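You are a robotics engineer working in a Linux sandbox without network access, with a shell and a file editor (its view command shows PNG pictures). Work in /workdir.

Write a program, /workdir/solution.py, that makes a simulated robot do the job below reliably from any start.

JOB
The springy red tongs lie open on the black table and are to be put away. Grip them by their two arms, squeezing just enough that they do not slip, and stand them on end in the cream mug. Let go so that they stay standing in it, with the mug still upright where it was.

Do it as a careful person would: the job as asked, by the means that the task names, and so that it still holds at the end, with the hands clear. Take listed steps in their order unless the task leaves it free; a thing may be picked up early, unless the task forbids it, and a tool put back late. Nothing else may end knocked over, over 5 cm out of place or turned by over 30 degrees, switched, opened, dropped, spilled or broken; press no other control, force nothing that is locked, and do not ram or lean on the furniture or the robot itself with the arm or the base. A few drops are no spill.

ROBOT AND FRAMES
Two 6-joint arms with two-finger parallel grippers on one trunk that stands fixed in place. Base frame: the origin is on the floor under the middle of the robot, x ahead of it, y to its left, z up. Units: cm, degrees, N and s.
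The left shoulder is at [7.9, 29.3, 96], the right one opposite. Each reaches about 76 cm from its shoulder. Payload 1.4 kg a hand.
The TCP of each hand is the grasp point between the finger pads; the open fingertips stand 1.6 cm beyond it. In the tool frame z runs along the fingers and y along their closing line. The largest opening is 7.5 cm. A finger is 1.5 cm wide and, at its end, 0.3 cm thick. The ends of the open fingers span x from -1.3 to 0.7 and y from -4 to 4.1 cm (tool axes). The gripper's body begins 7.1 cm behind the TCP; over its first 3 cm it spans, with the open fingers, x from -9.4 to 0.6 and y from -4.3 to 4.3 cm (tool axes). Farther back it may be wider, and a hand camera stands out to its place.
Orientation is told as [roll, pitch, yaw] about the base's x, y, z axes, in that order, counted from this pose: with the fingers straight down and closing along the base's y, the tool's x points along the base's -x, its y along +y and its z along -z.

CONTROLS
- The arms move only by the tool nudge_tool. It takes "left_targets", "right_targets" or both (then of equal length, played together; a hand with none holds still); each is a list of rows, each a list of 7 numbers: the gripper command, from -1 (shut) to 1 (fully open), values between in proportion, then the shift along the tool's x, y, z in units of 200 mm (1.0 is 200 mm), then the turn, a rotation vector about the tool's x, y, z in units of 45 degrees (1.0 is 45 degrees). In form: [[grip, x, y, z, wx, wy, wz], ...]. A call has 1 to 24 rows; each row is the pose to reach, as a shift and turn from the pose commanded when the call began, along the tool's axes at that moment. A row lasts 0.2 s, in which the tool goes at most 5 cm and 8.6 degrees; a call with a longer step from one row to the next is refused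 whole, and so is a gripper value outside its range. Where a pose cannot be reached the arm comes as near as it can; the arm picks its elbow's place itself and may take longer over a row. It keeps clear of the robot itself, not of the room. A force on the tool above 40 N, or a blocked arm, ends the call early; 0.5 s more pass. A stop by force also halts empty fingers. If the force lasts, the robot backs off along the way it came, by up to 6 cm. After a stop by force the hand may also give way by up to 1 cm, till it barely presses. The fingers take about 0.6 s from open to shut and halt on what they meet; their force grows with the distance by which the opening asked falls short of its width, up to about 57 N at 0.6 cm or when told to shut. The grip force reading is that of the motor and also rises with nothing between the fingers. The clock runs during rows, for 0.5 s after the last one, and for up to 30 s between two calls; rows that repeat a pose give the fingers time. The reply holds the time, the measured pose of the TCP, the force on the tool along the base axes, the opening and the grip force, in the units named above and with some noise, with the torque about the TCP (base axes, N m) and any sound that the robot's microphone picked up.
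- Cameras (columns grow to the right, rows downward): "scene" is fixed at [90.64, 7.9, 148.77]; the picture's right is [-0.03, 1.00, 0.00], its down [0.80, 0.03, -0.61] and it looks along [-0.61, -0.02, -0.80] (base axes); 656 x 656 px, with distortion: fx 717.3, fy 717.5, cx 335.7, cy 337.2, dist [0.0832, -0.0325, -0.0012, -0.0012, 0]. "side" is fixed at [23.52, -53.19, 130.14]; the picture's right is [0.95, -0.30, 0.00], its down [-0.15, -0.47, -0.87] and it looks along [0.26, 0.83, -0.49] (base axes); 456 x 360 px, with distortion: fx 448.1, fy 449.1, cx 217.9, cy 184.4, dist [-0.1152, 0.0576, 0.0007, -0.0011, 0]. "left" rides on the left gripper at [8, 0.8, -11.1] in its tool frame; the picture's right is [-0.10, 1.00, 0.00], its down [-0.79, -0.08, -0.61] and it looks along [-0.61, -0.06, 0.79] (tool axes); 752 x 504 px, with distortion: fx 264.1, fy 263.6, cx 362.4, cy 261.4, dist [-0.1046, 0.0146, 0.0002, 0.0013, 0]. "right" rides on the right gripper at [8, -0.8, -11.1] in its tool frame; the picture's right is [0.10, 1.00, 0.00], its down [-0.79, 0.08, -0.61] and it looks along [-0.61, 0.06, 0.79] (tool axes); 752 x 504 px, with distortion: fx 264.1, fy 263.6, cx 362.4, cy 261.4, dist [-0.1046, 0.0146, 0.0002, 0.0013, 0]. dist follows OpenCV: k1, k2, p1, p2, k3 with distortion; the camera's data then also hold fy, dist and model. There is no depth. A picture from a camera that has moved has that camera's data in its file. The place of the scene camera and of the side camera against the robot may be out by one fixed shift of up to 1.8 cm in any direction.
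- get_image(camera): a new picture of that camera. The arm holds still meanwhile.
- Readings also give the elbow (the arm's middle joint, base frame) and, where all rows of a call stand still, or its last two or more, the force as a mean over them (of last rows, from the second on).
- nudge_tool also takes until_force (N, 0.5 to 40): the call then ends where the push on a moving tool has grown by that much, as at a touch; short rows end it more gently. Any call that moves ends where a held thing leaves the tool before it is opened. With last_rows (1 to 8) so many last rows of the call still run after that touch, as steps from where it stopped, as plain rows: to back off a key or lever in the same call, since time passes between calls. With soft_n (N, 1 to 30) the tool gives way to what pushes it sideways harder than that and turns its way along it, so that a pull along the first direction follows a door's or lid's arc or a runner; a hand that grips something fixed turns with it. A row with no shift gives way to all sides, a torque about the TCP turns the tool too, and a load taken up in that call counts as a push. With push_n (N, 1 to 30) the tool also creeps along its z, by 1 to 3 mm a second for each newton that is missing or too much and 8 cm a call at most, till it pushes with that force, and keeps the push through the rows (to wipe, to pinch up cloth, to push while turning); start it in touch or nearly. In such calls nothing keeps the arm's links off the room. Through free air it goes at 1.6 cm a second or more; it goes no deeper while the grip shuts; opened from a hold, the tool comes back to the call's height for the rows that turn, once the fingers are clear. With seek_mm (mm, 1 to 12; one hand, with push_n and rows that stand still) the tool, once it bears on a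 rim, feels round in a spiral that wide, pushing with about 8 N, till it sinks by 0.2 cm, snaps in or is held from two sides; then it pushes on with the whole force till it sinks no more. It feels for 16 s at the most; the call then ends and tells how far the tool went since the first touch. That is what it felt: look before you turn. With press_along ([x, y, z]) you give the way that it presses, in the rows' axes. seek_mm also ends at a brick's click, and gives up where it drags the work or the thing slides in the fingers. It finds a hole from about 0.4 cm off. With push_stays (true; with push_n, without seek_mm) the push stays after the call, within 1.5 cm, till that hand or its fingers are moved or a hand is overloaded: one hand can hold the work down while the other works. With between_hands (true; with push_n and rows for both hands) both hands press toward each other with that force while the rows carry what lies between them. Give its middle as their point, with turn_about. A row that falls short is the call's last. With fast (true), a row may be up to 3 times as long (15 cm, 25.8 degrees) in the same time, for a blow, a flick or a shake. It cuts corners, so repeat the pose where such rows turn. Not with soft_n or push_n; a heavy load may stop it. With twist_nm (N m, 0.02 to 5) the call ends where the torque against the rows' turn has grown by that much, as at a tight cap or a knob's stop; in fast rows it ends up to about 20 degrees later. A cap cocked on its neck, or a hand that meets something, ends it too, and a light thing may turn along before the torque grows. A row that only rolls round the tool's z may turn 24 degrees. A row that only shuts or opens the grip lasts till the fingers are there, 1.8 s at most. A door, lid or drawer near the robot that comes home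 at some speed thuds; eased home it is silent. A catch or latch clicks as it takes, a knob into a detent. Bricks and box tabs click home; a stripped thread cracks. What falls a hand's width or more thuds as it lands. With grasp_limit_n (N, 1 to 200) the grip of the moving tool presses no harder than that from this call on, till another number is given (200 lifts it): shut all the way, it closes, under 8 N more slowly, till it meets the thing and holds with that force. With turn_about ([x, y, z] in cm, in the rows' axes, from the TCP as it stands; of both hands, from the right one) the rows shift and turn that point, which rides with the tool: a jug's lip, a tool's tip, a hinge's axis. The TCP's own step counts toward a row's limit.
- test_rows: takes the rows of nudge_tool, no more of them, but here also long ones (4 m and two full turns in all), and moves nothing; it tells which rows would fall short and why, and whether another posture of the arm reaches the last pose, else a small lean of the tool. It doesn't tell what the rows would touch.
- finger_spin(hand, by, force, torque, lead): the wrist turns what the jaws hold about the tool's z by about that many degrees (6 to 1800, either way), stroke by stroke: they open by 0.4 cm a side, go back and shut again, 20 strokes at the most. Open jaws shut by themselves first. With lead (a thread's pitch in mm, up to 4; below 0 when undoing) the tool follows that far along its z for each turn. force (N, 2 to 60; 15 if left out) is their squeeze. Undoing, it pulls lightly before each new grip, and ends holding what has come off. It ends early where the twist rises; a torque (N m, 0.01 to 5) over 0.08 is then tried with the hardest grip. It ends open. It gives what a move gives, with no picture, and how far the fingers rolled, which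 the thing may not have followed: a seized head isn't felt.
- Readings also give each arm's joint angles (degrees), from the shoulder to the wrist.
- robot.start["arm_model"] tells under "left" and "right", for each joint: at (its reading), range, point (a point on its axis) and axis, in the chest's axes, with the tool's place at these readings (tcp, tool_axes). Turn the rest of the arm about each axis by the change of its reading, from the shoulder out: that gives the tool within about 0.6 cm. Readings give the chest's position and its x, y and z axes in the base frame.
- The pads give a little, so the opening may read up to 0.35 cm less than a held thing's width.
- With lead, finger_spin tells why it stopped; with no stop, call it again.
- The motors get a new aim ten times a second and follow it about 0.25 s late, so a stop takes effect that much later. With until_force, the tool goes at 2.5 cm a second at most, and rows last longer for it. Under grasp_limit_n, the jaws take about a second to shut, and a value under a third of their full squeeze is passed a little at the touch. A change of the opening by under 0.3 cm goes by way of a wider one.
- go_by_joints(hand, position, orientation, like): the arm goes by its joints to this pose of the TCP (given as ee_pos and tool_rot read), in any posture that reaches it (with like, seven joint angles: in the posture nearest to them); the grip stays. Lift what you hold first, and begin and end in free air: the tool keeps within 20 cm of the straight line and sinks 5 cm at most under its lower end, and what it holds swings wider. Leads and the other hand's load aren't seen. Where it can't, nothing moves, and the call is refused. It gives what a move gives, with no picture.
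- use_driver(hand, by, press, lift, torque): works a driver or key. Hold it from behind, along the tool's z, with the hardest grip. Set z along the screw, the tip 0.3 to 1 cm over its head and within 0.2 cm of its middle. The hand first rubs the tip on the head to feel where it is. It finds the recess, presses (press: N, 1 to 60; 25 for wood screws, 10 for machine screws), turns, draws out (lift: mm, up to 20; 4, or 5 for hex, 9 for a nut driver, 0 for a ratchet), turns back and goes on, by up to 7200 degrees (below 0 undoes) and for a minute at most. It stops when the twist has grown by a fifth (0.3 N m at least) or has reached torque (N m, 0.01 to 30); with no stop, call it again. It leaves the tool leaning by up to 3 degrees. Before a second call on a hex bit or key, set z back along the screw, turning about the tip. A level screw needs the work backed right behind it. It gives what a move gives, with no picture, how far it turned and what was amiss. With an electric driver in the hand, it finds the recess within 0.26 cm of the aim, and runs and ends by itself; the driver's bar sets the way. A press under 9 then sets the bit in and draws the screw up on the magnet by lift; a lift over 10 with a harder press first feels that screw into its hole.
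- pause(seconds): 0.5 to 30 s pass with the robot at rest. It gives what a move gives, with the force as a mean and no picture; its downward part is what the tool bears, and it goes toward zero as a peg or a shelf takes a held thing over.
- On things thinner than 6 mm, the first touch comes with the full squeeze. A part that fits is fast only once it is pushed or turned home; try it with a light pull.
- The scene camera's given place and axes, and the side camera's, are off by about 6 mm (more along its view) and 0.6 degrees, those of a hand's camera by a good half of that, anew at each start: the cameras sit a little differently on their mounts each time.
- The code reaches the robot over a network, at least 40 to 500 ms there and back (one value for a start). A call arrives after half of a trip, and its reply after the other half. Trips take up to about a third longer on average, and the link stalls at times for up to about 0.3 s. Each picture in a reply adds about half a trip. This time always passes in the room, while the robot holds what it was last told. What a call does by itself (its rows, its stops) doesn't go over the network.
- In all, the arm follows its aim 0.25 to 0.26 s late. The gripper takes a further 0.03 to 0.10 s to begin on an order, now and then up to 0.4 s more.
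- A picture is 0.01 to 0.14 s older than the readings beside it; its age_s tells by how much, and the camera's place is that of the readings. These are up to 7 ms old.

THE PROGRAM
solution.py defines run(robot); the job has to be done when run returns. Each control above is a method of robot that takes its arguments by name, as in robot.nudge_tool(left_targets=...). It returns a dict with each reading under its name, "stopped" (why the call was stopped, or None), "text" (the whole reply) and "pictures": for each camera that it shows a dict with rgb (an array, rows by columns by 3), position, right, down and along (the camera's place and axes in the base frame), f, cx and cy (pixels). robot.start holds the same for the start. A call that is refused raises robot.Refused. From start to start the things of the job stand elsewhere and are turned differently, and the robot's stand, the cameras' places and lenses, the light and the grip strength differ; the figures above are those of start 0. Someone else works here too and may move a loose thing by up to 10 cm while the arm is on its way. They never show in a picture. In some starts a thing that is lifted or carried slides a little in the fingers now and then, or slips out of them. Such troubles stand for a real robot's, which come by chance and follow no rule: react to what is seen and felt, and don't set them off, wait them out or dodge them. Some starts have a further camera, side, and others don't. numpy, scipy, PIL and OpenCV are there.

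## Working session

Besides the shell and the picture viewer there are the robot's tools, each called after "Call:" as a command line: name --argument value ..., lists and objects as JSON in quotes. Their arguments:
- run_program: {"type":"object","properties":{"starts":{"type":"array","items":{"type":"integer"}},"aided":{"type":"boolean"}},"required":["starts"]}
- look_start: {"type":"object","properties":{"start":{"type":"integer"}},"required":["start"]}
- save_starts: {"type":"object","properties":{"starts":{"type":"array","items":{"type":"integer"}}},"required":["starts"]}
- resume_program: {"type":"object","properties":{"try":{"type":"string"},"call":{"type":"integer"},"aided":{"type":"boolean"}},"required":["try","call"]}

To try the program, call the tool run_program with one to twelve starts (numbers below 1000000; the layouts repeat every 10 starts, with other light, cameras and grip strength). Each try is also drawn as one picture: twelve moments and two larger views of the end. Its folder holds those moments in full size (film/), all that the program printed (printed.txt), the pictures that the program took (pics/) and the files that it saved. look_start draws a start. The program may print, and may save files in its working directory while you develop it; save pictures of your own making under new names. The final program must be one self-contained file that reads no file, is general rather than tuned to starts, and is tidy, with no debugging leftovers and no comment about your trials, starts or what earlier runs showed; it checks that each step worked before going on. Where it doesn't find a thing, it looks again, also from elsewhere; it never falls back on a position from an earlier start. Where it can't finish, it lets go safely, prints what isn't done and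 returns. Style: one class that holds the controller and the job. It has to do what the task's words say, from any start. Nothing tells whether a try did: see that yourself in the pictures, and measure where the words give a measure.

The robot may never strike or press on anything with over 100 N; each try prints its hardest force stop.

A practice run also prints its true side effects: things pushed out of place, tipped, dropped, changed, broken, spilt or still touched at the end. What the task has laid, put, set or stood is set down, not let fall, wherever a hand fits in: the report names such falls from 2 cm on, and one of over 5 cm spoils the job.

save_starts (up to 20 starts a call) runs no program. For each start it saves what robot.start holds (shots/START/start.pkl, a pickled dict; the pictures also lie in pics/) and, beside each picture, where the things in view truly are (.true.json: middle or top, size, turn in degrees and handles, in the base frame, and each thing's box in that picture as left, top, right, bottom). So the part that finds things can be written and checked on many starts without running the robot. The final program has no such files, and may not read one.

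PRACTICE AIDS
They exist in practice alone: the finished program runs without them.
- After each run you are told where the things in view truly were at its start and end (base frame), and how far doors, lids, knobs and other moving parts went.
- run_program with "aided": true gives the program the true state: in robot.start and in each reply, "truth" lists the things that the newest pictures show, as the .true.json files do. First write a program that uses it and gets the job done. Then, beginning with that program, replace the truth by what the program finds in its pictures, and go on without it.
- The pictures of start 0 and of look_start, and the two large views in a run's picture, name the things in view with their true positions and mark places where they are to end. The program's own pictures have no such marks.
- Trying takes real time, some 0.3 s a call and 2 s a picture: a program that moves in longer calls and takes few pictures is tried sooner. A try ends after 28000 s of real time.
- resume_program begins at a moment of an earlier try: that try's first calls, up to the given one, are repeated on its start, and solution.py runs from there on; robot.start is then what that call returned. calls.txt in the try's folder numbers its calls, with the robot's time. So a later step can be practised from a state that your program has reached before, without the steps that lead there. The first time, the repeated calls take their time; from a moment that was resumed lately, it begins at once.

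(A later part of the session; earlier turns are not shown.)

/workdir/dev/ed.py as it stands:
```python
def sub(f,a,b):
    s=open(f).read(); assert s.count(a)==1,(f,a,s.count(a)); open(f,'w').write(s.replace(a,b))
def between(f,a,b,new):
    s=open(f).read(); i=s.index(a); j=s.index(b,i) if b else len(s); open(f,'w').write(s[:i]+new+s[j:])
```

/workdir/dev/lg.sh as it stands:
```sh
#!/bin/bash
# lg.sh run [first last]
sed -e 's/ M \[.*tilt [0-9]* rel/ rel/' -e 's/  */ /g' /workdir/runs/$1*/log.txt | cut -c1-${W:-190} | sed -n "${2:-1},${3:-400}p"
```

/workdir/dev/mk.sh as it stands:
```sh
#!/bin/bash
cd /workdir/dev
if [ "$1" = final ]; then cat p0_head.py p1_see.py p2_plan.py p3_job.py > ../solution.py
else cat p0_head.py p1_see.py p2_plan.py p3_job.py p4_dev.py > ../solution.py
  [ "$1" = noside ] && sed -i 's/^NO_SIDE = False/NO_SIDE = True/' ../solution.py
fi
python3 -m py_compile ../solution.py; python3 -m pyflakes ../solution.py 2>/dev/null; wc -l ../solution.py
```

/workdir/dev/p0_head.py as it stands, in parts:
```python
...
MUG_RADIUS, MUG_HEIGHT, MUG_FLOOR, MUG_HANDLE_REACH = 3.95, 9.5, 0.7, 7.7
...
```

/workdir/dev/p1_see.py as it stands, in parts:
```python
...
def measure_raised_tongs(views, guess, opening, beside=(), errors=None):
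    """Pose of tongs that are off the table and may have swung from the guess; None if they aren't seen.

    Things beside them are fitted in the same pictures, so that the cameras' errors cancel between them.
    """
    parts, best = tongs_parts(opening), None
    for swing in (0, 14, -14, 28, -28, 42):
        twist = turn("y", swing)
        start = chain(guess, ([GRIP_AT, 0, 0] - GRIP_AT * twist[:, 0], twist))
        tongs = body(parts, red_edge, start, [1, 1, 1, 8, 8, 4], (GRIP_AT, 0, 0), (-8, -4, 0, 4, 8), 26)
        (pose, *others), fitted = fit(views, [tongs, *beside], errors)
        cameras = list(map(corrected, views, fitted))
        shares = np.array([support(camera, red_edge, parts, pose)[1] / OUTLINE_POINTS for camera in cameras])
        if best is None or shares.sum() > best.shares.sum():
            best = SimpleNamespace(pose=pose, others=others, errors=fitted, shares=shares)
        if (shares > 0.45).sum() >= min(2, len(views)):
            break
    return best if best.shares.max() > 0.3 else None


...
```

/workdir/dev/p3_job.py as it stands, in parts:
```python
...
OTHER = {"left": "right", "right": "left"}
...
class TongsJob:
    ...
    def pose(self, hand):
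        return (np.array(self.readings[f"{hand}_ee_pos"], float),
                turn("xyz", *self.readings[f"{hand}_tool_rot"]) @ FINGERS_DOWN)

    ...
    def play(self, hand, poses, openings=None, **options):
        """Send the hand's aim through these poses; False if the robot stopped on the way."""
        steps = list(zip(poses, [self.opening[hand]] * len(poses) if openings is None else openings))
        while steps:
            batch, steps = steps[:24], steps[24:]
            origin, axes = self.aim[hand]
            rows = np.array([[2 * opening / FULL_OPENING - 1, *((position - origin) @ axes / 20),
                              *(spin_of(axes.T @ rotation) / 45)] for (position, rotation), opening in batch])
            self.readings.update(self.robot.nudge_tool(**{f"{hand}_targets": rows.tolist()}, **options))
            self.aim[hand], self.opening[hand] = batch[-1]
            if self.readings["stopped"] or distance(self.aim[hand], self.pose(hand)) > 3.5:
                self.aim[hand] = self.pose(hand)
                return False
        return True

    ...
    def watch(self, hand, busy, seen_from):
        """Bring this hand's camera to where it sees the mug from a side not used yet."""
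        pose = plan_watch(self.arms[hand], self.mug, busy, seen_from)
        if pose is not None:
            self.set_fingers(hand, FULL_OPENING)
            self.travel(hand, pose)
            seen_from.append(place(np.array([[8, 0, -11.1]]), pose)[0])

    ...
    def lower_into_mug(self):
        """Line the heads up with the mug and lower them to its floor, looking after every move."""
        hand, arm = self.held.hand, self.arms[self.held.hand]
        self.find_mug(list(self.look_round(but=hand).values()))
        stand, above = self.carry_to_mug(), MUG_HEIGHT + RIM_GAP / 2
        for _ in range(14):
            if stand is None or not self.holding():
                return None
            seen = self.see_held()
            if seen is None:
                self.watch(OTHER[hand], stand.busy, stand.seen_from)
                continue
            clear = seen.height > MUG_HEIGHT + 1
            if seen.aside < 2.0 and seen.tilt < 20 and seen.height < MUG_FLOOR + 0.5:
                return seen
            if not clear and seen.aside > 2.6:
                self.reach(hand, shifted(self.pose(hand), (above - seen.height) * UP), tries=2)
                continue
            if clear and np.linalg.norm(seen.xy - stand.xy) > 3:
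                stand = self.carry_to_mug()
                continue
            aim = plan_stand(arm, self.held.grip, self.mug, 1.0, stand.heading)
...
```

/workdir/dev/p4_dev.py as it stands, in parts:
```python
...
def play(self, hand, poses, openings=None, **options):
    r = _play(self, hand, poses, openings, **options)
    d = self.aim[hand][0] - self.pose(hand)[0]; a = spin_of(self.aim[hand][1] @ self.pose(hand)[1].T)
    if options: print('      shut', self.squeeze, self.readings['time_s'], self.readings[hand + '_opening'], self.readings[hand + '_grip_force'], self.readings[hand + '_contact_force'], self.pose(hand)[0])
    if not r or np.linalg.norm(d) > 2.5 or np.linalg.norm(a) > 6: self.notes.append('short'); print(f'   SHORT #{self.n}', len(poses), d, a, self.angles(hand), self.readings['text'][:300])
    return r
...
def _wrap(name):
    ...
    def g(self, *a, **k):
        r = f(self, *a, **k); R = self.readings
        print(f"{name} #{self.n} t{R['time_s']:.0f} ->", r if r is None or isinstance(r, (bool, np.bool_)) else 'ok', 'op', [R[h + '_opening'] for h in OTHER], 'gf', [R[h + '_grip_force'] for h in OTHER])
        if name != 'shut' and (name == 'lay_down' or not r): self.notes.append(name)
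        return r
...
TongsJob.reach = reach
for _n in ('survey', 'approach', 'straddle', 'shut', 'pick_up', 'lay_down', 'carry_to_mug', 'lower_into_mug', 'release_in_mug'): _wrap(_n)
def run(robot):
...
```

```bash
cd /workdir/dev && for s in 7 10 14; do echo == $s; W=200 ./lg.sh 010_start$s; done
```

```text
== 7
survey #4 t0 -> True op [7.47, 7.51] gf [0.1, 0.1]
 plan ('left', [1, 5, 5], True, 2.0)
 lying #11: h [46.73 14.05 77.5 ] yaw -158.4 sh 0.98 146 err [-0. -0. 0.02 2.33 0.85 0.07] | T h[46.6, 13.6, 77.5] yaw -158.0 tilt 0 z[76.0, 79.0] rel [ 5.64 15.86]
approach #11 t9 -> ok op [6.58, 7.51] gf [0.1, 0.1]
 reach #12 x1 z 81.5 miss [ 0. -0.01 -0.08] lead [-0.09 0.09 -0.51] F [1.9, -1.0, 0.4] op 6.58
 lying #13: h [46.73 13.38 77.5 ] yaw -158.6 sh 0.96 142 err [-0. 0.01 0.22 1.09 1.1 0.02] | T h[46.6, 13.6, 77.5] yaw -158.0 tilt 0 z[76.0, 79.0] rel [ 5.64 15.86]
 reach #15 x2 z 78.2 miss [ 0.11 -0.05 -0.02] lead [-0.19 -0.06 -0.61] F [-0.2, -0.1, 1.6] op 6.58
 lying #16: h [46.71 13.16 77.5 ] yaw -158.7 sh 0.90 125 err [0. 0. 0.32 1.17 0.52 0.01] | T h[46.6, 13.6, 77.5] yaw -158.0 tilt 0 z[76.0, 79.0] rel [ 5.64 15.86]
straddle #16 t17 -> True op [6.58, 7.51] gf [0.0, 0.1]
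 shut 9.0 22.2 1.81 6.3 [0.0, 0.9, 1.4] [45.24 12.84 78.01]
 shut 9.0 23.5 1.82 6.1 [0.5, 1.6, 0.1] [45.24 12.84 78.01]
shut #18 t24 -> None op [1.82, 7.51] gf [6.1, 0.1]
 reach #19 x1 z 88.9 miss [-0.33 -0.15 -1.57] lead [0.2 0.04 1.09] F [0.9, -1.0, -3.7] op 1.43
pick_up #19 t26 -> True op [1.43, 7.51] gf [7.1, 0.0]
carry_to_mug #25 t38 -> ok op [1.43, 7.51] gf [7.2, 0.1]
 over #28: sh [0.38 0.32 0.37] ht 15.03 aside 5.34 tilt 23.1 rel [ 0.59 -0.24] hz 102.61 | T h[42.4, -2.2, 102.7] yaw -59.0 tilt 113 z[90.4, 110.6] rel [1.44 0.06]
 reach #30 x2 z 100.8 miss [-0. -0.1 -0. ] lead [ 0.33 -0.48 0.67] F [-7.0, 4.5, -4.7] op 1.43
 over #33: sh [0.41 0.27 0.11] ht 12.55 aside 0.70 tilt 1.6 rel [-0.21 -0.36] hz 101.14 | T h[41.8, -2.4, 101.3] yaw 15.0 tilt 90 z[88.5, 109.3] rel [ 0.84 -0.14]
 reach #35 x2 z 91.2 miss [0.15 0.09 0.07] lead [ 0.2 -0.26 0.3 ] F [0.0, -1.0, 0.8] op 1.43
 over #38: sh [0.25 0.33 0.03] ht 3.14 aside 0.88 tilt 2.8 rel [0.16 0.25] hz 91.72 | T h[42.0, -2.0, 91.8] yaw 9.0 tilt 90 z[79.0, 99.8] rel [1.04 0.26]
 reach #39 x1 z 89.0 miss [ 0.02 -0.04 -0.01] lead [ 0.18 -0.22 0.31] F [0.3, -0.4, 0.9] op 1.43
 over #42: sh [0.25 0.33 0.01] ht 0.88 aside 0.33 tilt 1.3 rel [ 0.09 -0.01] hz 89.48 | T h[41.9, -2.2, 89.4] yaw 5.0 tilt 91 z[76.7, 97.4] rel [0.94 0.06]
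lower_into_mug #42 t59 -> ok op [1.43, 7.51] gf [7.1, 0.0]
 reach #45 x1 z 90.7 miss [ 0.32 -0.18 -0.09] lead [-0.2 0.27 0.12] F [6.6, -3.1, -1.4] op 7.46
 over #50: sh [0.42 0.64 0.65 0.5 ] ht 0.70 aside 0.16 tilt 0.7 rel [ 0.11 -0.3 ] hz 89.30 | T h[41.0, -2.6, 89.3] yaw 113.0 tilt 89 z[76.7, 97.2] rel [ 0.04 -0.34]
release_in_mug #50 t73 -> True op [7.46, 7.51] gf [0.0, 0.1]
Done: the tongs stand in the mug.
mounts [array([ 0.1, -0.6, 0.2]), array([ 0.6, 0.1, -0.5])]
== 10
survey #4 t0 -> True op [7.49, 7.5] gf [0.1, 0.0]
 plan ('left', [1, 10, -5], True, 1.3)
 lying #11: h [44.41 3.32 77.5 ] yaw 53.7 sh 0.96 142 err [ 0.01 0.01 -0.71 0.51 5.03 -0.04] | T h[45.2, 4.4, 77.5] yaw 53.0 tilt 0 z[76.0, 79.0] rel [-20.63 0.26]
approach #11 t12 -> ok op [6.61, 7.5] gf [0.1, 0.1]
 reach #13 x2 z 82.3 miss [ 0.16 -0.09 -0.02] lead [-0.29 0.15 -0.4 ] F [2.3, 0.4, 0.5] op 6.61
 lying #14: h [44.74 3.34 77.5 ] yaw 54.0 sh 0.95 143 err [-0. -0. -0.71 2.12 4.65 -0.03] | T h[45.2, 4.4, 77.5] yaw 53.0 tilt 0 z[76.0, 79.0] rel [-20.63 0.26]
 reach #17 x3 z 79.2 miss [-0.01 -0.01 -0.15] lead [-0.15 0.12 -0.48] F [0.3, 0.8, 0.5] op 6.61
 lying #18: h [44.99 3.22 77.5 ] yaw 54.2 sh 0.82 122 err [-0. 0. -0.28 -0.41 5.2 -0.01] | T h[45.2, 4.4, 77.5] yaw 53.0 tilt 0 z[76.0, 79.0] rel [-20.63 0.26]
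straddle #18 t21 -> True op [6.61, 7.5] gf [0.1, 0.1]
 shut 9.0 26.2 1.59 5.3 [-0.5, 0.5, 0.9] [45.42 4.76 79. ]
 shut 9.0 27.5 1.58 6.0 [-0.4, -0.4, 1.7] [45.42 4.76 78.99]
shut #20 t28 -> None op [1.58, 7.5] gf [6.0, 0.1]
 reach #21 x1 z 88.7 miss [-0.37 0.36 -1.81] lead [ 0.36 -0.38 1.39] F [-0.2, 1.7, -5.2] op 1.58
pick_up #21 t30 -> True op [1.58, 7.5] gf [5.6, 0.1]
carry_to_mug #27 t43 -> ok op [1.58, 7.5] gf [5.7, 0.0]
 over #30: sh [0.39 0.89 0.53] ht 12.34 aside 1.19 tilt 5.2 rel [0.31 0.27] hz 100.89 | T h[66.4, 5.0, 100.9] yaw 96.0 tilt 85 z[88.0, 109.0] rel [0.57 0.86]
 SHORT #33 1 [0.13 0.1 2.57] [-1.29 -3.12 -0.04] [ 22.9 36. 88.8 -26.4 87.6 1.1] time_s: 47.8
left_ee_pos: [64.81, 4.33, 100.41]
left_tool_rot: [-9.8, -81.4, -15.4]
left_contact_force: [7.7, -2.5, -3.0]
left_ft_torque: [-0.02, 0.05, -0.03]
left_opening: 1.58
left_grip_force: 5.8
left_joint angles: [22.9, 36.0, 0.0, 88.8, -26.4, 87.6, 1.1]
left_elbow: [22.19, 23.08, 117.36]
right
 reach #33 x3 z 101.0 miss [ 0.06 -0. -0.6 ] lead [0.13 0.1 2.57] F [7.7, -2.5, -3.0] op 1.58
 over #36: sh [0.36 0.87 0.51] ht 11.57 aside 0.33 tilt 0.8 rel [0.05 0.19] hz 100.16 | T h[66.2, 4.9, 100.3] yaw 68.0 tilt 90 z[87.5, 108.3] rel [0.37 0.76]
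 reach #39 x3 z 91.8 miss [-0.09 0.04 -0.22] lead [ 0.5 -0.16 1.37] F [-4.2, 2.2, -0.4] op 1.58
 over #42: sh [0.32 0.63 0.42] ht 3.08 aside 0.61 tilt 2.6 rel [-0.12 0. ] hz 91.66 | T h[66.1, 4.8, 91.6] yaw 59.0 tilt 90 z[78.9, 99.6] rel [0.27 0.66]
 reach #43 x1 z 89.4 miss [-0.07 0.1 0.05] lead [ 0.57 -0.26 1.32] F [-8.3, 3.6, 1.0] op 1.58
 over #46: sh [0.28 0.64 0.41] ht 0.98 aside 1.06 tilt 2.5 rel [0.1 0.52] hz 89.57 | T h[66.2, 5.1, 89.5] yaw 73.0 tilt 89 z[76.7, 97.5] rel [0.37 0.96]
lower_into_mug #46 t59 -> ok op [1.58, 7.5] gf [6.0, 0.0]
 reach #49 x1 z 91.8 miss [ 0.15 -0.25 -0.39] lead [-0.05 0.17 0.81] F [5.2, -2.1, -2.6] op 7.49
 over #54: sh [0.53 0.48 0.53] ht 0.68 aside 0.16 tilt 0.6 rel [-0.02 -0.01] hz 89.28 | T h[65.8, 4.1, 89.2] yaw 117.0 tilt 90 z[76.7, 97.1] rel [-0.03 -0.04]
release_in_mug #54 t74 -> True op [7.49, 7.5] gf [0.2, 0.0]
Done: the tongs stand in the mug.
mounts [array([ 0.1, 0. , -1.1]), array([ 0.4, 0.2, -0.6])]
== 14
survey #4 t0 -> True op [7.5, 7.51] gf [0.1, 0.1]
 plan ('left', [1, 0, -20], True, 4.4)
 lying #11: h [61.14 11.58 77.5 ] yaw 94.3 sh 0.98 146 err [-0.01 -0.01 -0.28 1.44 0.14 -0.13] | T h[60.9, 11.6, 77.5] yaw 93.0 tilt 0 z[76.0, 79.0] rel [-2.14 18.47]
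approach #11 t10 -> ok op [5.39, 7.51] gf [0.0, 0.0]
 reach #14 x3 z 82.1 miss [-0.18 0.07 -0.52] lead [ 0.31 -0.09 0.68] F [-3.2, 1.5, -0.5] op 5.39
 lying #15: h [61.03 11.53 77.5 ] yaw 94.4 sh 0.96 146 err [ 0. 0. -0.27 1.39 0.5 -0.01] | T h[60.9, 11.6, 77.5] yaw 93.0 tilt 0 z[76.0, 79.0] rel [-2.14 18.47]
 reach #17 x2 z 79.1 miss [ 0.1 -0.1 0.06] lead [-0.02 0.16 -0.64] F [5.9, -3.2, 0.7] op 5.39
 lying #18: h [61.01 11.46 77.5 ] yaw 94.3 sh 0.94 133 err [ 0. 0. -0.21 1.41 -0.02 0.01] | T h[60.9, 11.6, 77.5] yaw 93.0 tilt 0 z[76.0, 79.0] rel [-2.14 18.47]
straddle #18 t20 -> True op [5.39, 7.51] gf [0.1, 0.1]
 shut 9.0 24.3 1.98 6.0 [2.6, -1.2, 2.6] [60.66 13.17 79.27]
 shut 9.0 25.6 1.96 5.9 [3.3, -2.6, 3.0] [60.65 13.17 79.27]
shut #20 t26 -> None op [1.96, 7.51] gf [5.9, 0.0]
 reach #21 x1 z 88.4 miss [-0.25 0.19 -2.12] lead [ 0.1 -0.11 1.36] F [9.7, -4.4, -0.9] op 1.44
pick_up #21 t28 -> True op [1.44, 7.51] gf [6.4, 0.0]
carry_to_mug #27 t40 -> ok op [1.44, 7.51] gf [5.6, 0.0]
 over #30: sh [0.48 0.79 0.78] ht 13.63 aside 3.34 tilt 5.3 rel [ 2.01 -0.96] hz 102.17 | T h[65.6, -7.3, 102.1] yaw 27.0 tilt 94 z[89.2, 110.2] rel [ 2.56 -0.43]
 SHORT #32 2 [0.24 0.01 2.98] [-1.76 -3.3 -0.09] [ 30.3 40.3 79.3 -17.5 78.9 0.5] time_s: 44.2
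left_ee_pos: [61.0, -5.87, 99.93]
left_tool_rot: [-13.3, -77.7, -28.0]
left_contact_force: [-2.2, 0.7, -4.4]
left_ft_torque: [-0.02, -0.1, -0.03]
left_opening: 1.44
left_grip_force: 6.0
left_joint angles: [30.3, 40.3, 0.0, 79.3, -17.5, 78.9, 0.5]
left_elbow: [22.57, 20.31, 116.18]
right
 SHORT #33 1 [ 0.33 -0.08 3.28] [-1.85 -3.98 -0.03] [ 30.2 40.1 79.1 -17.4 78.9 0.5] time_s: 45.1
left_ee_pos: [61.09, -5.8, 100.32]
left_tool_rot: [-13.2, -78.1, -28.0]
left_contact_force: [-1.2, 0.2, -4.4]
left_ft_torque: [-0.06, -0.05, 0.03]
left_opening: 1.44
left_grip_force: 6.8
left_joint angles: [30.2, 40.1, 0.0, 79.1, -17.4, 78.9, 0.5]
left_elbow: [22.35, 20.15, 116.22]
righ
 reach #33 x3 z 100.6 miss [-0.09 0.09 -0.3 ] lead [ 0.33 -0.08 3.28] F [-1.2, 0.2, -4.4] op 1.44
 over #36: sh [0.44 0.83 0.76] ht 12.09 aside 0.60 tilt 1.4 rel [-0.22 -0.21] hz 100.69 | T h[63.5, -6.5, 100.6] yaw 58.0 tilt 89 z[87.9, 108.6] rel [0.46 0.37]
 reach #39 x3 z 91.2 miss [-0.12 0.05 -0.27] lead [ 0.59 -0.27 1.24] F [-8.9, 4.3, -0.3] op 1.44
 over #42: sh [0.35 0.66 0.57] ht 3.04 aside 0.26 tilt 1.6 rel [0.02 0.09] hz 91.64 | T h[63.7, -6.2, 91.5] yaw 46.0 tilt 90 z[78.7, 99.5] rel [0.66 0.67]
 reach #43 x1 z 88.7 miss [-0.06 -0.05 0.18] lead [ 0.65 -0.21 1.06] F [-9.9, 3.0, 2.0] op 1.44
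 over #46: sh [0.34 0.63 0.57] ht 1.10 aside 0.36 tilt 1.1 rel [-0.11 -0.1 ] hz 89.70 | T h[63.7, -6.4, 89.5] yaw 48.0 tilt 89 z[76.6, 97.4] rel [0.66 0.47]
lower_into_mug #46 t55 -> ok op [1.44, 7.51] gf [6.1, 0.0]
 reach #49 x1 z 91.0 miss [ 0.39 -0.18 -0.41] lead [-0.04 0.13 0.84] F [3.7, -2.8, -1.4] op 7.48
 over #54: sh [0.54 0.45 0.59 0.44] ht 0.66 aside 0.17 tilt 0.4 rel [ 0.04 -0.08] hz 89.26 | T h[63.2, -7.0, 89.2] yaw 149.0 tilt 90 z[76.7, 97.1] rel [ 0.16 -0.13]
release_in_mug #54 t68 -> True op [7.48, 7.51] gf [0.2, 0.0]
Done: the tongs stand in the mug.
mounts [array([0. , 0.2, 0.1]), array([ 0.1, 0.2, -0.1])]
```

View /workdir/runs/010_start10/film.png

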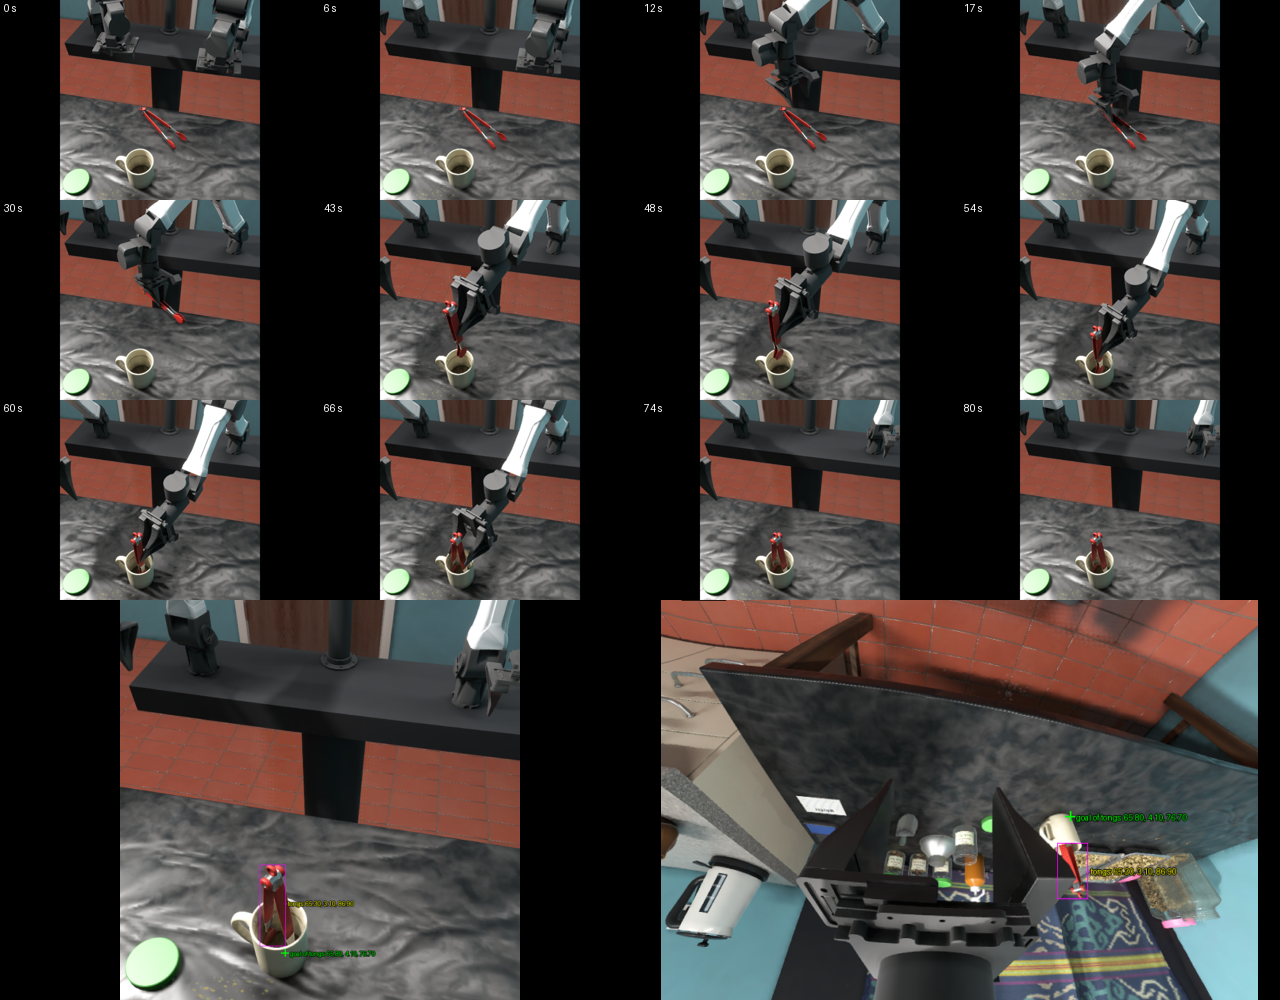

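```bash
cd /workdir/dev && cat > x.py <<'EOF'
from ed import *
sub('p1_see.py','if best is None or shares.sum() > best.shares.sum():','if best is None or shares.sum() > 1.1 * best.shares.sum():')
sub('p1_see.py','return best if best.shares.max() > 0.3 else None','return best if best.shares.max() > 0.2 and best.shares.sum() > 0.3 else None')
f='p3_job.py'
sub(f,'self.pose(hand)) > 3.5:','self.pose(hand)) > 5:')
sub(f,'''            if seen is None:
                self.watch(OTHER[hand], stand.busy, stand.seen_from)
                continue
            clear = seen.height > MUG_HEIGHT + 1
''','''            clear = seen is not None and seen.height > MUG_HEIGHT + 1
            if seen is None or clear and (seen.shares > 0.25).sum() < 2 and len(stand.seen_from) < 4:
                self.watch(OTHER[hand], stand.busy, stand.seen_from)
                continue
''')
sub('p4_dev.py','np.linalg.norm(d) > 2.5 or np.linalg.norm(a) > 6','np.linalg.norm(d) > 3.6 or np.linalg.norm(a) > 7')
sub('p4_dev.py',"self.readings['text'][:300])","self.readings['stopped'])")
sub('p4_dev.py',"'lower_into_mug', 'release_in_mug')","'lower_into_mug', 'release_in_mug', 'watch')")
sub('p4_dev.py',"if name != 'shut' and (name == 'lay_down' or not r)","if name != 'shut' and (name in ('lay_down', 'watch') or not r)")
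EOF
python3 x.py && ./mk.sh noside
```

```text
1231 ../solution.py
```

Call:
run_program --starts '[20,21,22,23,24,25,26,27,28,29,16,19]' --aided true

```text
start 20: the program ran to its end; ended at 74 s after 49 calls; force stops 0; side effects: none; picture: runs/011_start20/film.png
truly, at the start (base frame, cm): tongs middle [45.7, 6.9, 77.5], turned 53.0 degrees; used mug top [65.8, 4.1, 76.7], turned -97.0 degrees; mug middle [65.6, 2.3, 80.7], turned -97.0 degrees; small screw lid middle [71.0, -14.0, 76.7], turned -90.0 degrees
truly, at the end (base frame, cm): tongs middle [65.4, 3.3, 87.0], turned -82.0 degrees; used mug top [65.8, 4.1, 76.7], turned -97.0 degrees
truly, parts that move: syrup pump slides from 0 (shut) to 13 (open) mm: -0 at the start, -0 to -0 on the way, -0 at the end
Done: the tongs stand in the mug. ['watch']

start 21: the program ran to its end; ended at 111 s after 69 calls; force stops 0; side effects: none; picture: runs/011_start21/film.png
truly, at the start (base frame, cm): tongs middle [58.2, 11.5, 77.5], turned 173.0 degrees; mug middle [58.0, -6.9, 80.7], turned -149.0 degrees; leaf crumb middle [66.5, 17.0, 76.1], turned 30.0 degrees; stalk end middle [65.2, 24.8, 76.1], turned 60.0 degrees; small screw lid middle [66.0, -19.0, 76.7], turned -90.0 degrees
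truly, at the end (base frame, cm): tongs middle [59.0, -6.9, 86.9], turned 44.0 degrees; used mug top [59.5, -6.0, 76.7], turned -149.0 degrees; stalk end middle [65.2, 24.8, 76.1], turned 60.0 degrees; mug middle [58.0, -6.9, 80.7], turned -149.0 degrees; small screw lid middle [66.0, -19.0, 76.7], turned -90.0 degrees
truly, parts that move: scale tare button slides from 0 (shut) to 2 (open) mm: -0 at the start, -0 to -0 on the way, -0 at the end; scale power button slides from 0 (shut) to 2 (open) mm: -0 at the start, -0 to -0 on the way, -0 at the end; syrup pump slides from 0 (shut) to 13 (open) mm: -0 at the start, -0 to -0 on the way, -0 at the end
Done: the tongs stand in the mug. ['lay_down', 'watch']

start 22: the program ran to its end; ended at 114 s after 70 calls; force stops 0; side effects: none; picture: runs/011_start22/film.png
truly, at the start (base frame, cm): tongs middle [57.3, -2.6, 77.5], turned -78.0 degrees; mug middle [61.0, -22.6, 80.7], turned -77.0 degrees
truly, at the end (base frame, cm): tongs middle [60.8, -21.9, 86.9], turned 138.0 degrees; used mug top [60.6, -20.8, 76.7], turned -77.0 degrees; mug middle [61.0, -22.5, 80.7], turned -77.0 degrees
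truly, parts that move: scale tare button slides from 0 (shut) to 2 (open) mm: -0 at the start, -0 to -0 on the way, -0 at the end; scale power button slides from 0 (shut) to 2 (open) mm: -0 at the start, -0 to -0 on the way, -0 at the end; syrup pump slides from 0 (shut) to 13 (open) mm: -0 at the start, -0 to -0 on the way, -0 at the end
Done: the tongs stand in the mug. ['straddle', 'pick_up', 'watch']

start 23: the program ran to its end; ended at 89 s after 46 calls; force stops 0; side effects: none; picture: runs/011_start23/film.png
truly, at the start (base frame, cm): tongs middle [50.5, 13.2, 77.5], turned 48.0 degrees; used mug top [63.1, -7.3, 76.7], turned 160.0 degrees; mug middle [61.4, -6.7, 80.7], turned 160.0 degrees
truly, at the end (base frame, cm): tongs middle [62.4, -8.2, 86.9], turned -28.0 degrees; used mug top [63.1, -7.3, 76.7], turned 160.0 degrees
truly, parts that move: syrup pump slides from 0 (shut) to 13 (open) mm: -0 at the start, -0 to -0 on the way, -0 at the end
Done: the tongs stand in the mug. ['watch']

start 24: the program ran to its end; ended at 65 s after 49 calls; force stops 0; side effects: none; picture: runs/011_start24/film.png
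truly, at the start (base frame, cm): tongs middle [59.7, 13.9, 77.5], turned 93.0 degrees; used mug top [63.1, -6.9, 76.7], turned -69.0 degrees; mug middle [63.7, -8.6, 80.7], turned -69.0 degrees
truly, at the end (base frame, cm): tongs middle [62.9, -8.2, 87.0], turned 143.0 degrees; used mug top [63.0, -6.9, 76.7], turned -69.0 degrees
truly, parts that move: scale tare button slides from 0 (shut) to 2 (open) mm: -0 at the start, -0 to -0 on the way, -0 at the end; scale power button slides from 0 (shut) to 2 (open) mm: -0 at the start, -0 to -0 on the way, -0 at the end; syrup pump slides from 0 (shut) to 13 (open) mm: -0 at the start, -0 to -0 on the way, -0 at the end
Done: the tongs stand in the mug. ['watch']

start 25: the program ran to its end; ended at 100 s after 68 calls; force stops 0; side effects: none; picture: runs/011_start25/film.png
truly, at the start (base frame, cm): tongs middle [60.1, 12.8, 77.5], turned -121.0 degrees; used mug top [44.4, -13.8, 76.7], turned -151.0 degrees; mug middle [42.8, -14.7, 80.7], turned -151.0 degrees; small screw lid middle [71.0, -19.0, 76.7], turned -90.0 degrees
truly, at the end (base frame, cm): tongs middle [43.5, -14.4, 86.9], turned 56.0 degrees; used mug top [44.4, -13.8, 76.7], turned -151.0 degrees; mug middle [42.8, -14.7, 80.7], turned -151.0 degrees
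truly, parts that move: scale tare button slides from 0 (shut) to 2 (open) mm: -0 at the start, -0 to -0 on the way, -0 at the end; scale power button slides from 0 (shut) to 2 (open) mm: -0 at the start, -0 to -0 on the way, -0 at the end
Done: the tongs stand in the mug. ['watch', 'unseen', 'watch', 'watch', 'unseen', 'watch']

start 26: the program ran to its end; ended at 115 s after 75 calls; force stops 0; side effects: none; picture: runs/011_start26/film.png
truly, at the start (base frame, cm): tongs middle [54.1, 16.0, 77.5], turned 144.0 degrees; used mug top [57.5, 0.3, 76.7], turned -51.0 degrees; mug middle [58.6, -1.1, 80.7], turned -51.0 degrees; small screw lid middle [71.0, -14.0, 76.7], turned -90.0 degrees
truly, at the end (base frame, cm): tongs middle [56.9, -0.6, 86.9], turned 166.0 degrees; used mug top [57.5, 0.3, 76.7], turned -51.0 degrees
truly, parts that move: scale tare button slides from 0 (shut) to 2 (open) mm: -0 at the start, -0 to -0 on the way, -0 at the end; scale power button slides from 0 (shut) to 2 (open) mm: -0 at the start, -0 to -0 on the way, -0 at the end; syrup pump slides from 0 (shut) to 13 (open) mm: -0 at the start, -0 to -0 on the way, -0 at the end
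Done: the tongs stand in the mug. ['lay_down', 'watch']

start 27: the program ran to its end; ended at 72 s after 52 calls; force stops 0; side effects: none; picture: runs/011_start27/film.png
truly, at the start (base frame, cm): tongs middle [44.9, 11.7, 77.5], turned -158.0 degrees; mug middle [39.8, -3.7, 80.7], turned -129.0 degrees
truly, at the end (base frame, cm): tongs middle [40.5, -2.6, 87.1], turned 177.0 degrees; used mug top [40.9, -2.3, 76.7], turned -129.0 degrees; mug middle [39.8, -3.7, 80.7], turned -129.0 degrees; small screw lid middle [66.0, -19.0, 76.7], turned -90.0 degrees
truly, parts that move: scale tare button slides from 0 (shut) to 2 (open) mm: -0 at the start, -0 to -0 on the way, -0 at the end; scale power button slides from 0 (shut) to 2 (open) mm: -0 at the start, -0 to -0 on the way, -0 at the end
Done: the tongs stand in the mug. ['watch', 'watch']

start 28: the program ran to its end; ended at 98 s after 62 calls; force stops 0; side effects: none; picture: runs/011_start28/film.png
truly, at the start (base frame, cm): tongs middle [45.4, 11.1, 77.5], turned -147.0 degrees; used mug top [47.4, -10.9, 76.7], turned -136.0 degrees; mug middle [46.1, -12.2, 80.7], turned -136.0 degrees; small screw lid middle [71.0, -14.0, 76.7], turned -90.0 degrees
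truly, at the end (base frame, cm): tongs middle [46.6, -11.6, 86.9], turned 86.0 degrees; used mug top [47.4, -10.9, 76.7], turned -136.0 degrees; mug middle [46.1, -12.2, 80.7], turned -136.0 degrees
truly, parts that move: scale tare button slides from 0 (shut) to 2 (open) mm: -0 at the start, -0 to -0 on the way, -0 at the end; scale power button slides from 0 (shut) to 2 (open) mm: -0 at the start, -0 to -0 on the way, -0 at the end
Done: the tongs stand in the mug. ['watch', 'unseen', 'watch', 'watch']

start 29: the program ran to its end; ended at 122 s after 71 calls; force stops 0; side effects: none; picture: runs/011_start29/film.png
truly, at the start (base frame, cm): tongs middle [53.1, 19.8, 77.5], turned 158.0 degrees; used mug top [51.6, 3.3, 76.7], turned 70.0 degrees; mug middle [52.2, 5.0, 80.7], turned 70.0 degrees; small screw lid middle [66.0, -14.0, 76.7], turned -90.0 degrees; leaf crumb middle [66.5, 22.0, 76.1], turned 30.0 degrees; open packing jar middle [72.5, -21.5, 81.2], turned -75.0 degrees
truly, at the end (base frame, cm): tongs middle [51.3, 2.5, 87.1], turned -148.0 degrees; used mug top [51.6, 3.3, 76.7], turned 70.0 degrees; mug middle [52.2, 5.0, 80.7], turned 70.0 degrees; leaf crumb middle [66.5, 22.0, 76.1], turned 30.0 degrees
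truly, parts that move: scale tare button slides from 0 (shut) to 2 (open) mm: -0 at the start, -0 to -0 on the way, -0 at the end; syrup pump slides from 0 (shut) to 13 (open) mm: -0 at the start, -0 to -0 on the way, -0 at the end; scale power button slides from 0 (shut) to 2 (open) mm: -0 at the start, -0 to -0 on the way, -0 at the end
Done: the tongs stand in the mug. ['lay_down', 'watch']

start 16: the program ran to its end; ended at 104 s after 71 calls; force stops 0; side effects: none; picture: runs/011_start16/film.png
truly, at the start (base frame, cm): tongs middle [54.1, 16.0, 77.5], turned 144.0 degrees; used mug top [57.5, 0.3, 76.7], turned -51.0 degrees; mug middle [58.6, -1.1, 80.7], turned -51.0 degrees; small screw lid middle [71.0, -14.0, 76.7], turned -90.0 degrees
truly, at the end (base frame, cm): tongs middle [56.8, -0.6, 86.9], turned 163.0 degrees; used mug top [57.5, 0.3, 76.7], turned -51.0 degrees
truly, parts that move: scale tare button slides from 0 (shut) to 2 (open) mm: -0 at the start, -0 to -0 on the way, -0 at the end; syrup pump slides from 0 (shut) to 13 (open) mm: -0 at the start, -0 to -0 on the way, -0 at the end; scale power button slides from 0 (shut) to 2 (open) mm: -0 at the start, -0 to -0 on the way, -0 at the end
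Done: the tongs stand in the mug. ['lay_down', 'watch']

start 19: the program ran to its end; ended at 132 s after 92 calls; force stops 0; side effects: none; picture: runs/011_start19/film.png
truly, at the start (base frame, cm): tongs middle [53.1, 19.8, 77.5], turned 158.0 degrees; mug middle [52.2, 5.0, 80.7], turned 70.0 degrees; small screw lid middle [66.0, -14.0, 76.7], turned -90.0 degrees; stalk end middle [65.2, 29.8, 76.1], turned 60.0 degrees; leaf crumb middle [66.5, 22.0, 76.1], turned 30.0 degrees; leaf crumb middle [67.2, 36.0, 76.1], turned -40.0 degrees; leaf crumb middle [70.0, 12.0, 76.1], turned -80.0 degrees
truly, at the end (base frame, cm): tongs middle [51.0, 1.7, 86.9], turned -124.0 degrees; used mug top [51.9, 2.2, 76.7], turned 51.0 degrees; stalk end middle [65.2, 29.8, 76.1], turned 60.0 degrees; mug middle [53.0, 3.6, 80.7], turned 51.0 degrees; stalk end middle [63.9, 49.2, 76.1], turned -55.0 degrees; leaf crumb middle [67.2, 36.0, 76.1], turned -40.0 degrees; leaf crumb middle [66.5, 22.0, 76.1], turned 30.0 degrees
truly, parts that move: scale tare button slides from 0 (shut) to 2 (open) mm: -0 at the start, -0 to -0 on the way, -0 at the end; scale power button slides from 0 (shut) to 2 (open) mm: -0 at the start, -0 to -0 on the way, -0 at the end; syrup pump slides from 0 (shut) to 13 (open) mm: -0 at the start, -0 to -0 on the way, -0 at the end
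Done: the tongs stand in the mug. ['lay_down', 'watch', 'watch', 'watch', 'unseen', 'watch', 'unseen', 'watch']
```

```bash
cd /workdir/dev; sed -e 's/  */ /g' ../runs/011_start19/log.txt | grep -v "shut 9" | cut -c1-230; for s in 25 28; do echo == $s; W=170 ./lg.sh 011_start$s | grep -E "over|raised|watch"; done
```

```text
survey #3 t0 -> True op [7.51, 7.48] gf [0.0, 0.0]
 plan ('left', [1, -15, 0], False, 4.7)
 lying #9: h [56.07 20.22 77.5 ] yaw 159.0 sh 0.96 137 err [ 0.02 -0.03 -0.03 0.86 -3.45 -0.1 ] | T h[55.7, 19.9, 77.5] yaw 158.0 tilt 0 z[76.0, 79.0] M [51.57 3.26] tilt 0 rel [ 4.13 16.64]
approach #9 t8 -> ok op [7.01, 7.48] gf [0.0, 0.0]
 reach #12 x3 z 81.1 miss [-0.06 0.06 -0.15] lead [-0.05 -0.12 -0.3 ] F [-11.4, 1.2, -0.6] op 7.01
 lying #13: h [55.9 20.07 77.5 ] yaw 158.8 sh 0.93 136 err [ 0. 0. 0.34 1.84 -2.65 0.01] | T h[55.7, 19.9, 77.5] yaw 158.0 tilt 0 z[76.0, 79.0] M [51.57 3.26] tilt 0 rel [ 4.13 16.64]
 reach #16 x3 z 77.6 miss [ 0.08 -0.04 0.02] lead [-0.4 -0.13 -0.77] F [0.4, 0.4, 2.8] op 7.01
 lying #17: h [55.79 19.81 77.5 ] yaw 158.5 sh 0.88 126 err [ 0. 0. 0.37 1.92 -2.83 0.02] | T h[55.7, 19.9, 77.5] yaw 158.0 tilt 0 z[76.0, 79.0] M [51.57 3.26] tilt 0 rel [ 4.13 16.64]
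straddle #17 t16 -> True op [7.01, 7.48] gf [0.4, 0.0]
shut #19 t23 -> None op [1.84, 7.48] gf [5.7, 0.1]
 reach #20 x1 z 88.7 miss [-0.8 0. -2.15] lead [ 0.35 -0.15 1.43] F [-2.1, -0.2, -3.6] op 1.55
pick_up #20 t25 -> True op [1.55, 7.48] gf [6.6, 0.1]
 reach #27 x3 z 80.9 miss [ 0. 0.11 -0.21] lead [0.28 0.04 0.11] F [-1.1, -0.2, -1.0] op 1.55
 reach #29 x2 z 78.1 miss [ 0.07 0.03 -0.01] lead [-0.09 0.16 -0.24] F [0.7, -0.4, 0.8] op 1.55
 reach #31 x1 z 88.6 miss [-0.61 0.3 -1.06] lead [ 0.45 -0.12 0.91] F [-1.7, 1.6, -4.1] op 5.45
lay_down #31 t42 -> None op [5.45, 7.48] gf [0.1, 0.1]
survey #34 t42 -> True op [5.45, 7.48] gf [0.1, 0.1]
 plan ('left', [1, 15, 0], True, 1.3)
 lying #39: h [46.74 25.11 77.5 ] yaw -103.8 sh 0.97 144 err [-0. -0. -0.03 1.82 -1.46 -0.02] | T h[46.7, 24.9, 77.5] yaw -105.0 tilt 0 z[76.0, 79.0] M [51.57 3.26] tilt 0 rel [-4.87 21.64]
approach #39 t47 -> ok op [6.96, 7.48] gf [0.0, 0.0]
 reach #42 x3 z 81.4 miss [-0. -0.07 -0.22] lead [-0.01 -0.05 -0.13] F [6.3, 1.8, -1.0] op 6.96
 lying #43: h [46.85 24.94 77.5 ] yaw -103.9 sh 0.98 147 err [-0. 0. 0.06 1.99 -1.15 0.01] | T h[46.7, 24.9, 77.5] yaw -105.0 tilt 0 z[76.0, 79.0] M [51.57 3.26] tilt 0 rel [-4.87 21.64]
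 reach #45 x2 z 78.2 miss [ 0.03 -0. -0.04] lead [-0.3 -0.04 -0.56] F [0.1, 0.2, 1.9] op 6.96
 lying #46: h [46.83 24.76 77.5 ] yaw -104.1 sh 0.86 130 err [ 0. 0. 0.08 1.26 -1.44 0.01] | T h[46.7, 24.9, 77.5] yaw -105.0 tilt 0 z[76.0, 79.0] M [51.57 3.26] tilt 0 rel [-4.87 21.64]
straddle #46 t55 -> True op [6.96, 7.48] gf [0.0, 0.0]
shut #48 t61 -> None op [1.85, 7.48] gf [5.7, 0.1]
 reach #49 x1 z 88.5 miss [-0.33 -0.1 -1.53] lead [0.29 0.12 1.11] F [0.0, -0.6, -3.4] op 1.43
pick_up #49 t64 -> True op [1.43, 7.48] gf [6.7, 0.0]
watch #54 t76 -> None op [1.43, 7.48] gf [6.4, 0.0]
carry_to_mug #54 t76 -> ok op [1.43, 7.48] gf [6.4, 0.0]
 over #56: sh [0.24 0.74] ht 16.15 aside 5.92 tilt 24.6 rel [-0.06 -1.45] hz 103.60 | T h[51.8, 2.9, 103.7] yaw -13.0 tilt 117 z[91.6, 111.5] M [51.57 3.26] tilt 0 rel [ 0.23 -0.36]
watch #57 t81 -> None op [1.43, 7.48] gf [7.2, 0.0]
 over #59: sh [0.31 0.24] ht 16.31 aside 6.15 tilt 27.5 rel [-0.32 -1.03] hz 103.49 | T h[51.8, 2.9, 103.7] yaw -13.0 tilt 117 z[91.6, 111.5] M [51.57 3.26] tilt 0 rel [ 0.23 -0.36]
watch #60 t87 -> None op [1.43, 7.48] gf [7.2, 0.1]
 over #62: sh [0.56] ht 16.31 aside 5.98 tilt 25.8 rel [ 0.12 -0.66] hz 103.65 | T h[51.8, 2.9, 103.7] yaw -13.0 tilt 117 z[91.5, 111.5] M [51.57 3.26] tilt 0 rel [ 0.23 -0.36]
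 reach #64 x2 z 99.6 miss [0.04 0.1 0.05] lead [ 0.55 -0.26 0.64] F [-8.6, 3.6, -4.0] op 1.43
 over #66: sh [0.38] ht 12.37 aside 0.28 tilt 7.7 rel [-0.05 1.97] hz 100.86 | T h[51.9, 3.5, 101.2] yaw 39.0 tilt 91 z[88.3, 109.2] M [51.57 3.26] tilt 0 rel [0.33 0.24]
 reach #67 x1 z 99.8 miss [0.11 0.01 0.08] lead [ 0.44 -0.26 0.56] F [-10.0, 5.7, -6.0] op 1.43
 over #69: sh [0.34] ht 12.38 aside 0.81 tilt 4.4 rel [0.25 1.51] hz 100.94 | T h[52.2, 1.7, 101.3] yaw 58.0 tilt 85 z[88.4, 109.3] M [51.57 3.26] tilt 0 rel [ 0.63 -1.56]
 reach #71 x2 z 90.3 miss [0.02 0.05 0.02] lead [ 0.31 -0.36 0.15] F [-3.0, 2.8, -1.1] op 1.43
 over #73: sh [0.31] ht 3.14 aside 2.34 tilt 5.8 rel [-1.2 2.3] hz 91.68 | T h[51.2, 0.7, 91.8] yaw 53.0 tilt 85 z[78.9, 99.7] M [51.57 3.26] tilt 0 rel [-0.37 -2.56]
 reach #76 x3 z 88.2 miss [ 0.26 -0.17 0.15] lead [-0.58 -0.72 -0.4 ] F [4.4, -1.8, 0.9] op 1.42
 raised #78: none | T h[52.0, -1.4, 89.8] yaw 91.0 tilt 67 z[77.4, 97.5] M [51.47 2.66] tilt 6 rel [ 0.53 -4.06]
 over: none 1 | T h[52.0, -1.4, 89.8] yaw 91.0 tilt 67 z[77.4, 97.5] M [51.47 2.66] tilt 6 rel [ 0.53 -4.06]
watch #79 t110 -> None op [1.42, 7.48] gf [6.1, 0.1]
 raised #81: none | T h[51.9, -1.4, 89.7] yaw 91.0 tilt 67 z[77.3, 97.5] M [51.58 2.6 ] tilt 6 rel [ 0.32 -4. ]
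 over: none 2 | T h[51.9, -1.4, 89.7] yaw 91.0 tilt 67 z[77.3, 97.5] M [51.58 2.6 ] tilt 6 rel [ 0.32 -4. ]
watch #82 t116 -> None op [1.42, 7.48] gf [5.9, 0.1]
 over #84: sh [0. 0.59] ht 0.60 aside 1.71 tilt 19.3 rel [ 2.2 -1.29] hz 88.49 | T h[51.9, -1.4, 89.7] yaw 91.0 tilt 67 z[77.3, 97.5] M [51.58 2.6 ] tilt 6 rel [ 0.32 -4. ]
lower_into_mug #84 t116 -> ok op [1.42, 7.48] gf [5.9, 0.1]
 reach #87 x1 z 89.8 miss [-0.44 -0.63 -0.8 ] lead [0.01 0.11 0.5 ] F [3.8, -2.8, -0.1] op 7.5
 over #91: sh [0.27 0.48 0.59] ht 0.95 aside 1.19 tilt 2.2 rel [-0.36 0.61] hz 89.54 | T h[51.9, 2.2, 89.2] yaw -124.0 tilt 90 z[76.7, 97.1] M [51.84 2.16] tilt 0 rel [0.06 0.04]
release_in_mug #91 t127 -> True op [7.5, 7.48] gf [0.0, 0.0]
Done: the tongs stand in the mug.
mounts [array([ 0.5, 0.1, -0.4]), array([ 0. , 0.4, -0.2])]
== 25
watch #28 t44 -> None op [1.44, 7.51] gf [7.1, 0.1]
 raised #30: none | T h[45.1, -14.1, 101.6] yaw 64.0 tilt 84 z[88.7, 109.6] rel [ 0.68 -0.3 ]
 over: none 1 | T h[45.1, -14.1, 101.6] yaw 64.0 tilt 84 z[88.7, 109.6] rel [ 0.68 -0.3 ]
watch #31 t48 -> None op [1.44, 7.51] gf [7.6, 0.0]
 over #33: sh [0.78] ht 13.02 aside 1.02 tilt 6.9 rel [-0.47 -0.69] hz 101.53 | T h[45.1, -14.1, 101.6] yaw 64.0 tilt 84 z[88.7, 109.6] rel [ 0.68 -0.3 ]
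watch #34 t52 -> None op [1.44, 7.51] gf [6.2, 0.0]
 over #36: sh [0.43] ht 13.19 aside 4.04 tilt 11.4 rel [-0.15 1.56] hz 101.54 | T h[45.0, -14.1, 101.6] yaw 64.0 tilt 84 z[88.7, 109.6] rel [ 0.58 -0.3 ]
 over #40: sh [0.39] ht 11.18 aside 4.28 tilt 15.6 rel [0.69 0.84] hz 99.31 | T h[45.5, -16.9, 101.1] yaw 38.0 tilt 87 z[88.2, 109.1] rel [ 1.08 -3.1 ]
 raised #45: none | T h[45.5, -18.9, 103.4] yaw -32.0 tilt 95 z[90.7, 111.5] rel [ 1.08 -5.1 ]
 over: none 1 | T h[45.5, -18.9, 103.4] yaw -32.0 tilt 95 z[90.7, 111.5] rel [ 1.08 -5.1 ]
watch #46 t68 -> None op [1.44, 7.51] gf [7.0, 0.0]
 over #48: sh [0.36] ht 14.69 aside 6.97 tilt 6.7 rel [ 1.11 -5.39] hz 103.20 | T h[45.5, -18.9, 103.4] yaw -32.0 tilt 95 z[90.6, 111.5] rel [ 1.08 -5.1 ]
 over #53: sh [0.45] ht 12.02 aside 0.15 tilt 4.3 rel [-0.51 -0.89] hz 100.59 | T h[44.6, -14.3, 100.6] yaw 74.0 tilt 84 z[87.8, 108.7] rel [ 0.18 -0.5 ]
 over #57: sh [0.32] ht 3.33 aside 1.59 tilt 11.6 rel [ 1.11 -0.15] hz 91.67 | T h[45.9, -13.5, 91.6] yaw 102.0 tilt 82 z[78.9, 99.7] rel [1.48 0.3 ]
 over #60: sh [0.33] ht 0.66 aside 0.24 tilt 4.6 rel [ 0.75 -0.74] hz 89.22 | T h[44.9, -14.0, 89.5] yaw 38.0 tilt 89 z[76.6, 97.5] rel [ 0.48 -0.2 ]
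 over #67: sh [0.65 0.47 0.54] ht 0.64 aside 0.53 tilt 1.2 rel [ 0.11 -0.26] hz 89.24 | T h[44.4, -13.9, 89.2] yaw 56.0 tilt 90 z[76.7, 97.1] rel [-0.02 -0.1 ]
== 28
watch #24 t39 -> None op [1.59, 7.51] gf [5.9, 0.0]
 over #26: sh [0.39 0.29] ht 14.45 aside 1.26 tilt 7.5 rel [-0.28 -2.65] hz 102.94 | T h[47.8, -12.6, 103.1] yaw 81.0 tilt 85 z[90.2, 111.2] rel [ 0.37 -1.69]
 over #30: sh [0.38 0.29] ht 12.58 aside 1.40 tilt 6.3 rel [ 0.32 -0.58] hz 101.11 | T h[48.5, -10.8, 101.1] yaw 76.0 tilt 88 z[88.4, 109.1] rel [1.07 0.11]
 raised #35: none | T h[48.9, -10.6, 100.8] yaw 67.0 tilt 85 z[87.9, 108.8] rel [1.47 0.31]
 over: none 1 | T h[48.9, -10.6, 100.8] yaw 67.0 tilt 85 z[87.9, 108.8] rel [1.47 0.31]
watch #36 t56 -> None op [1.59, 7.51] gf [6.5, 0.1]
 over #38: sh [0.52] ht 12.15 aside 0.75 tilt 5.7 rel [1.04 0.01] hz 100.69 | T h[48.9, -10.6, 100.9] yaw 66.0 tilt 85 z[88.0, 108.9] rel [1.47 0.31]
watch #39 t62 -> None op [1.59, 7.51] gf [6.1, 0.1]
 over #41: sh [0.36 0.21] ht 12.24 aside 1.06 tilt 6.9 rel [ 0.78 -0.39] hz 100.75 | T h[48.9, -10.7, 100.9] yaw 66.0 tilt 85 z[88.0, 109.0] rel [1.47 0.21]
 over #45: sh [0.37 0.29] ht 12.49 aside 0.78 tilt 4.3 rel [ 0.45 -0.34] hz 101.05 | T h[48.3, -10.4, 101.2] yaw 65.0 tilt 88 z[88.4, 109.2] rel [0.87 0.51]
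 over #50: sh [0.29 0.35] ht 3.27 aside 1.11 tilt 6.1 rel [0.36 0.2 ] hz 91.80 | T h[48.4, -10.6, 91.7] yaw 85.0 tilt 87 z[79.0, 99.8] rel [0.97 0.31]
 over #54: sh [0.36] ht 0.89 aside 0.28 tilt 5.4 rel [0.85 0.33] hz 89.44 | T h[48.8, -11.1, 89.5] yaw 81.0 tilt 85 z[76.6, 97.6] rel [ 1.37 -0.19]
 over #61: sh [0.47 0.6 0.64] ht 0.64 aside 0.14 tilt 1.1 rel [0.02 0.12] hz 89.24 | T h[47.4, -10.9, 89.2] yaw 86.0 tilt 90 z[76.7, 97.1] rel [-0.03 0.01]
```

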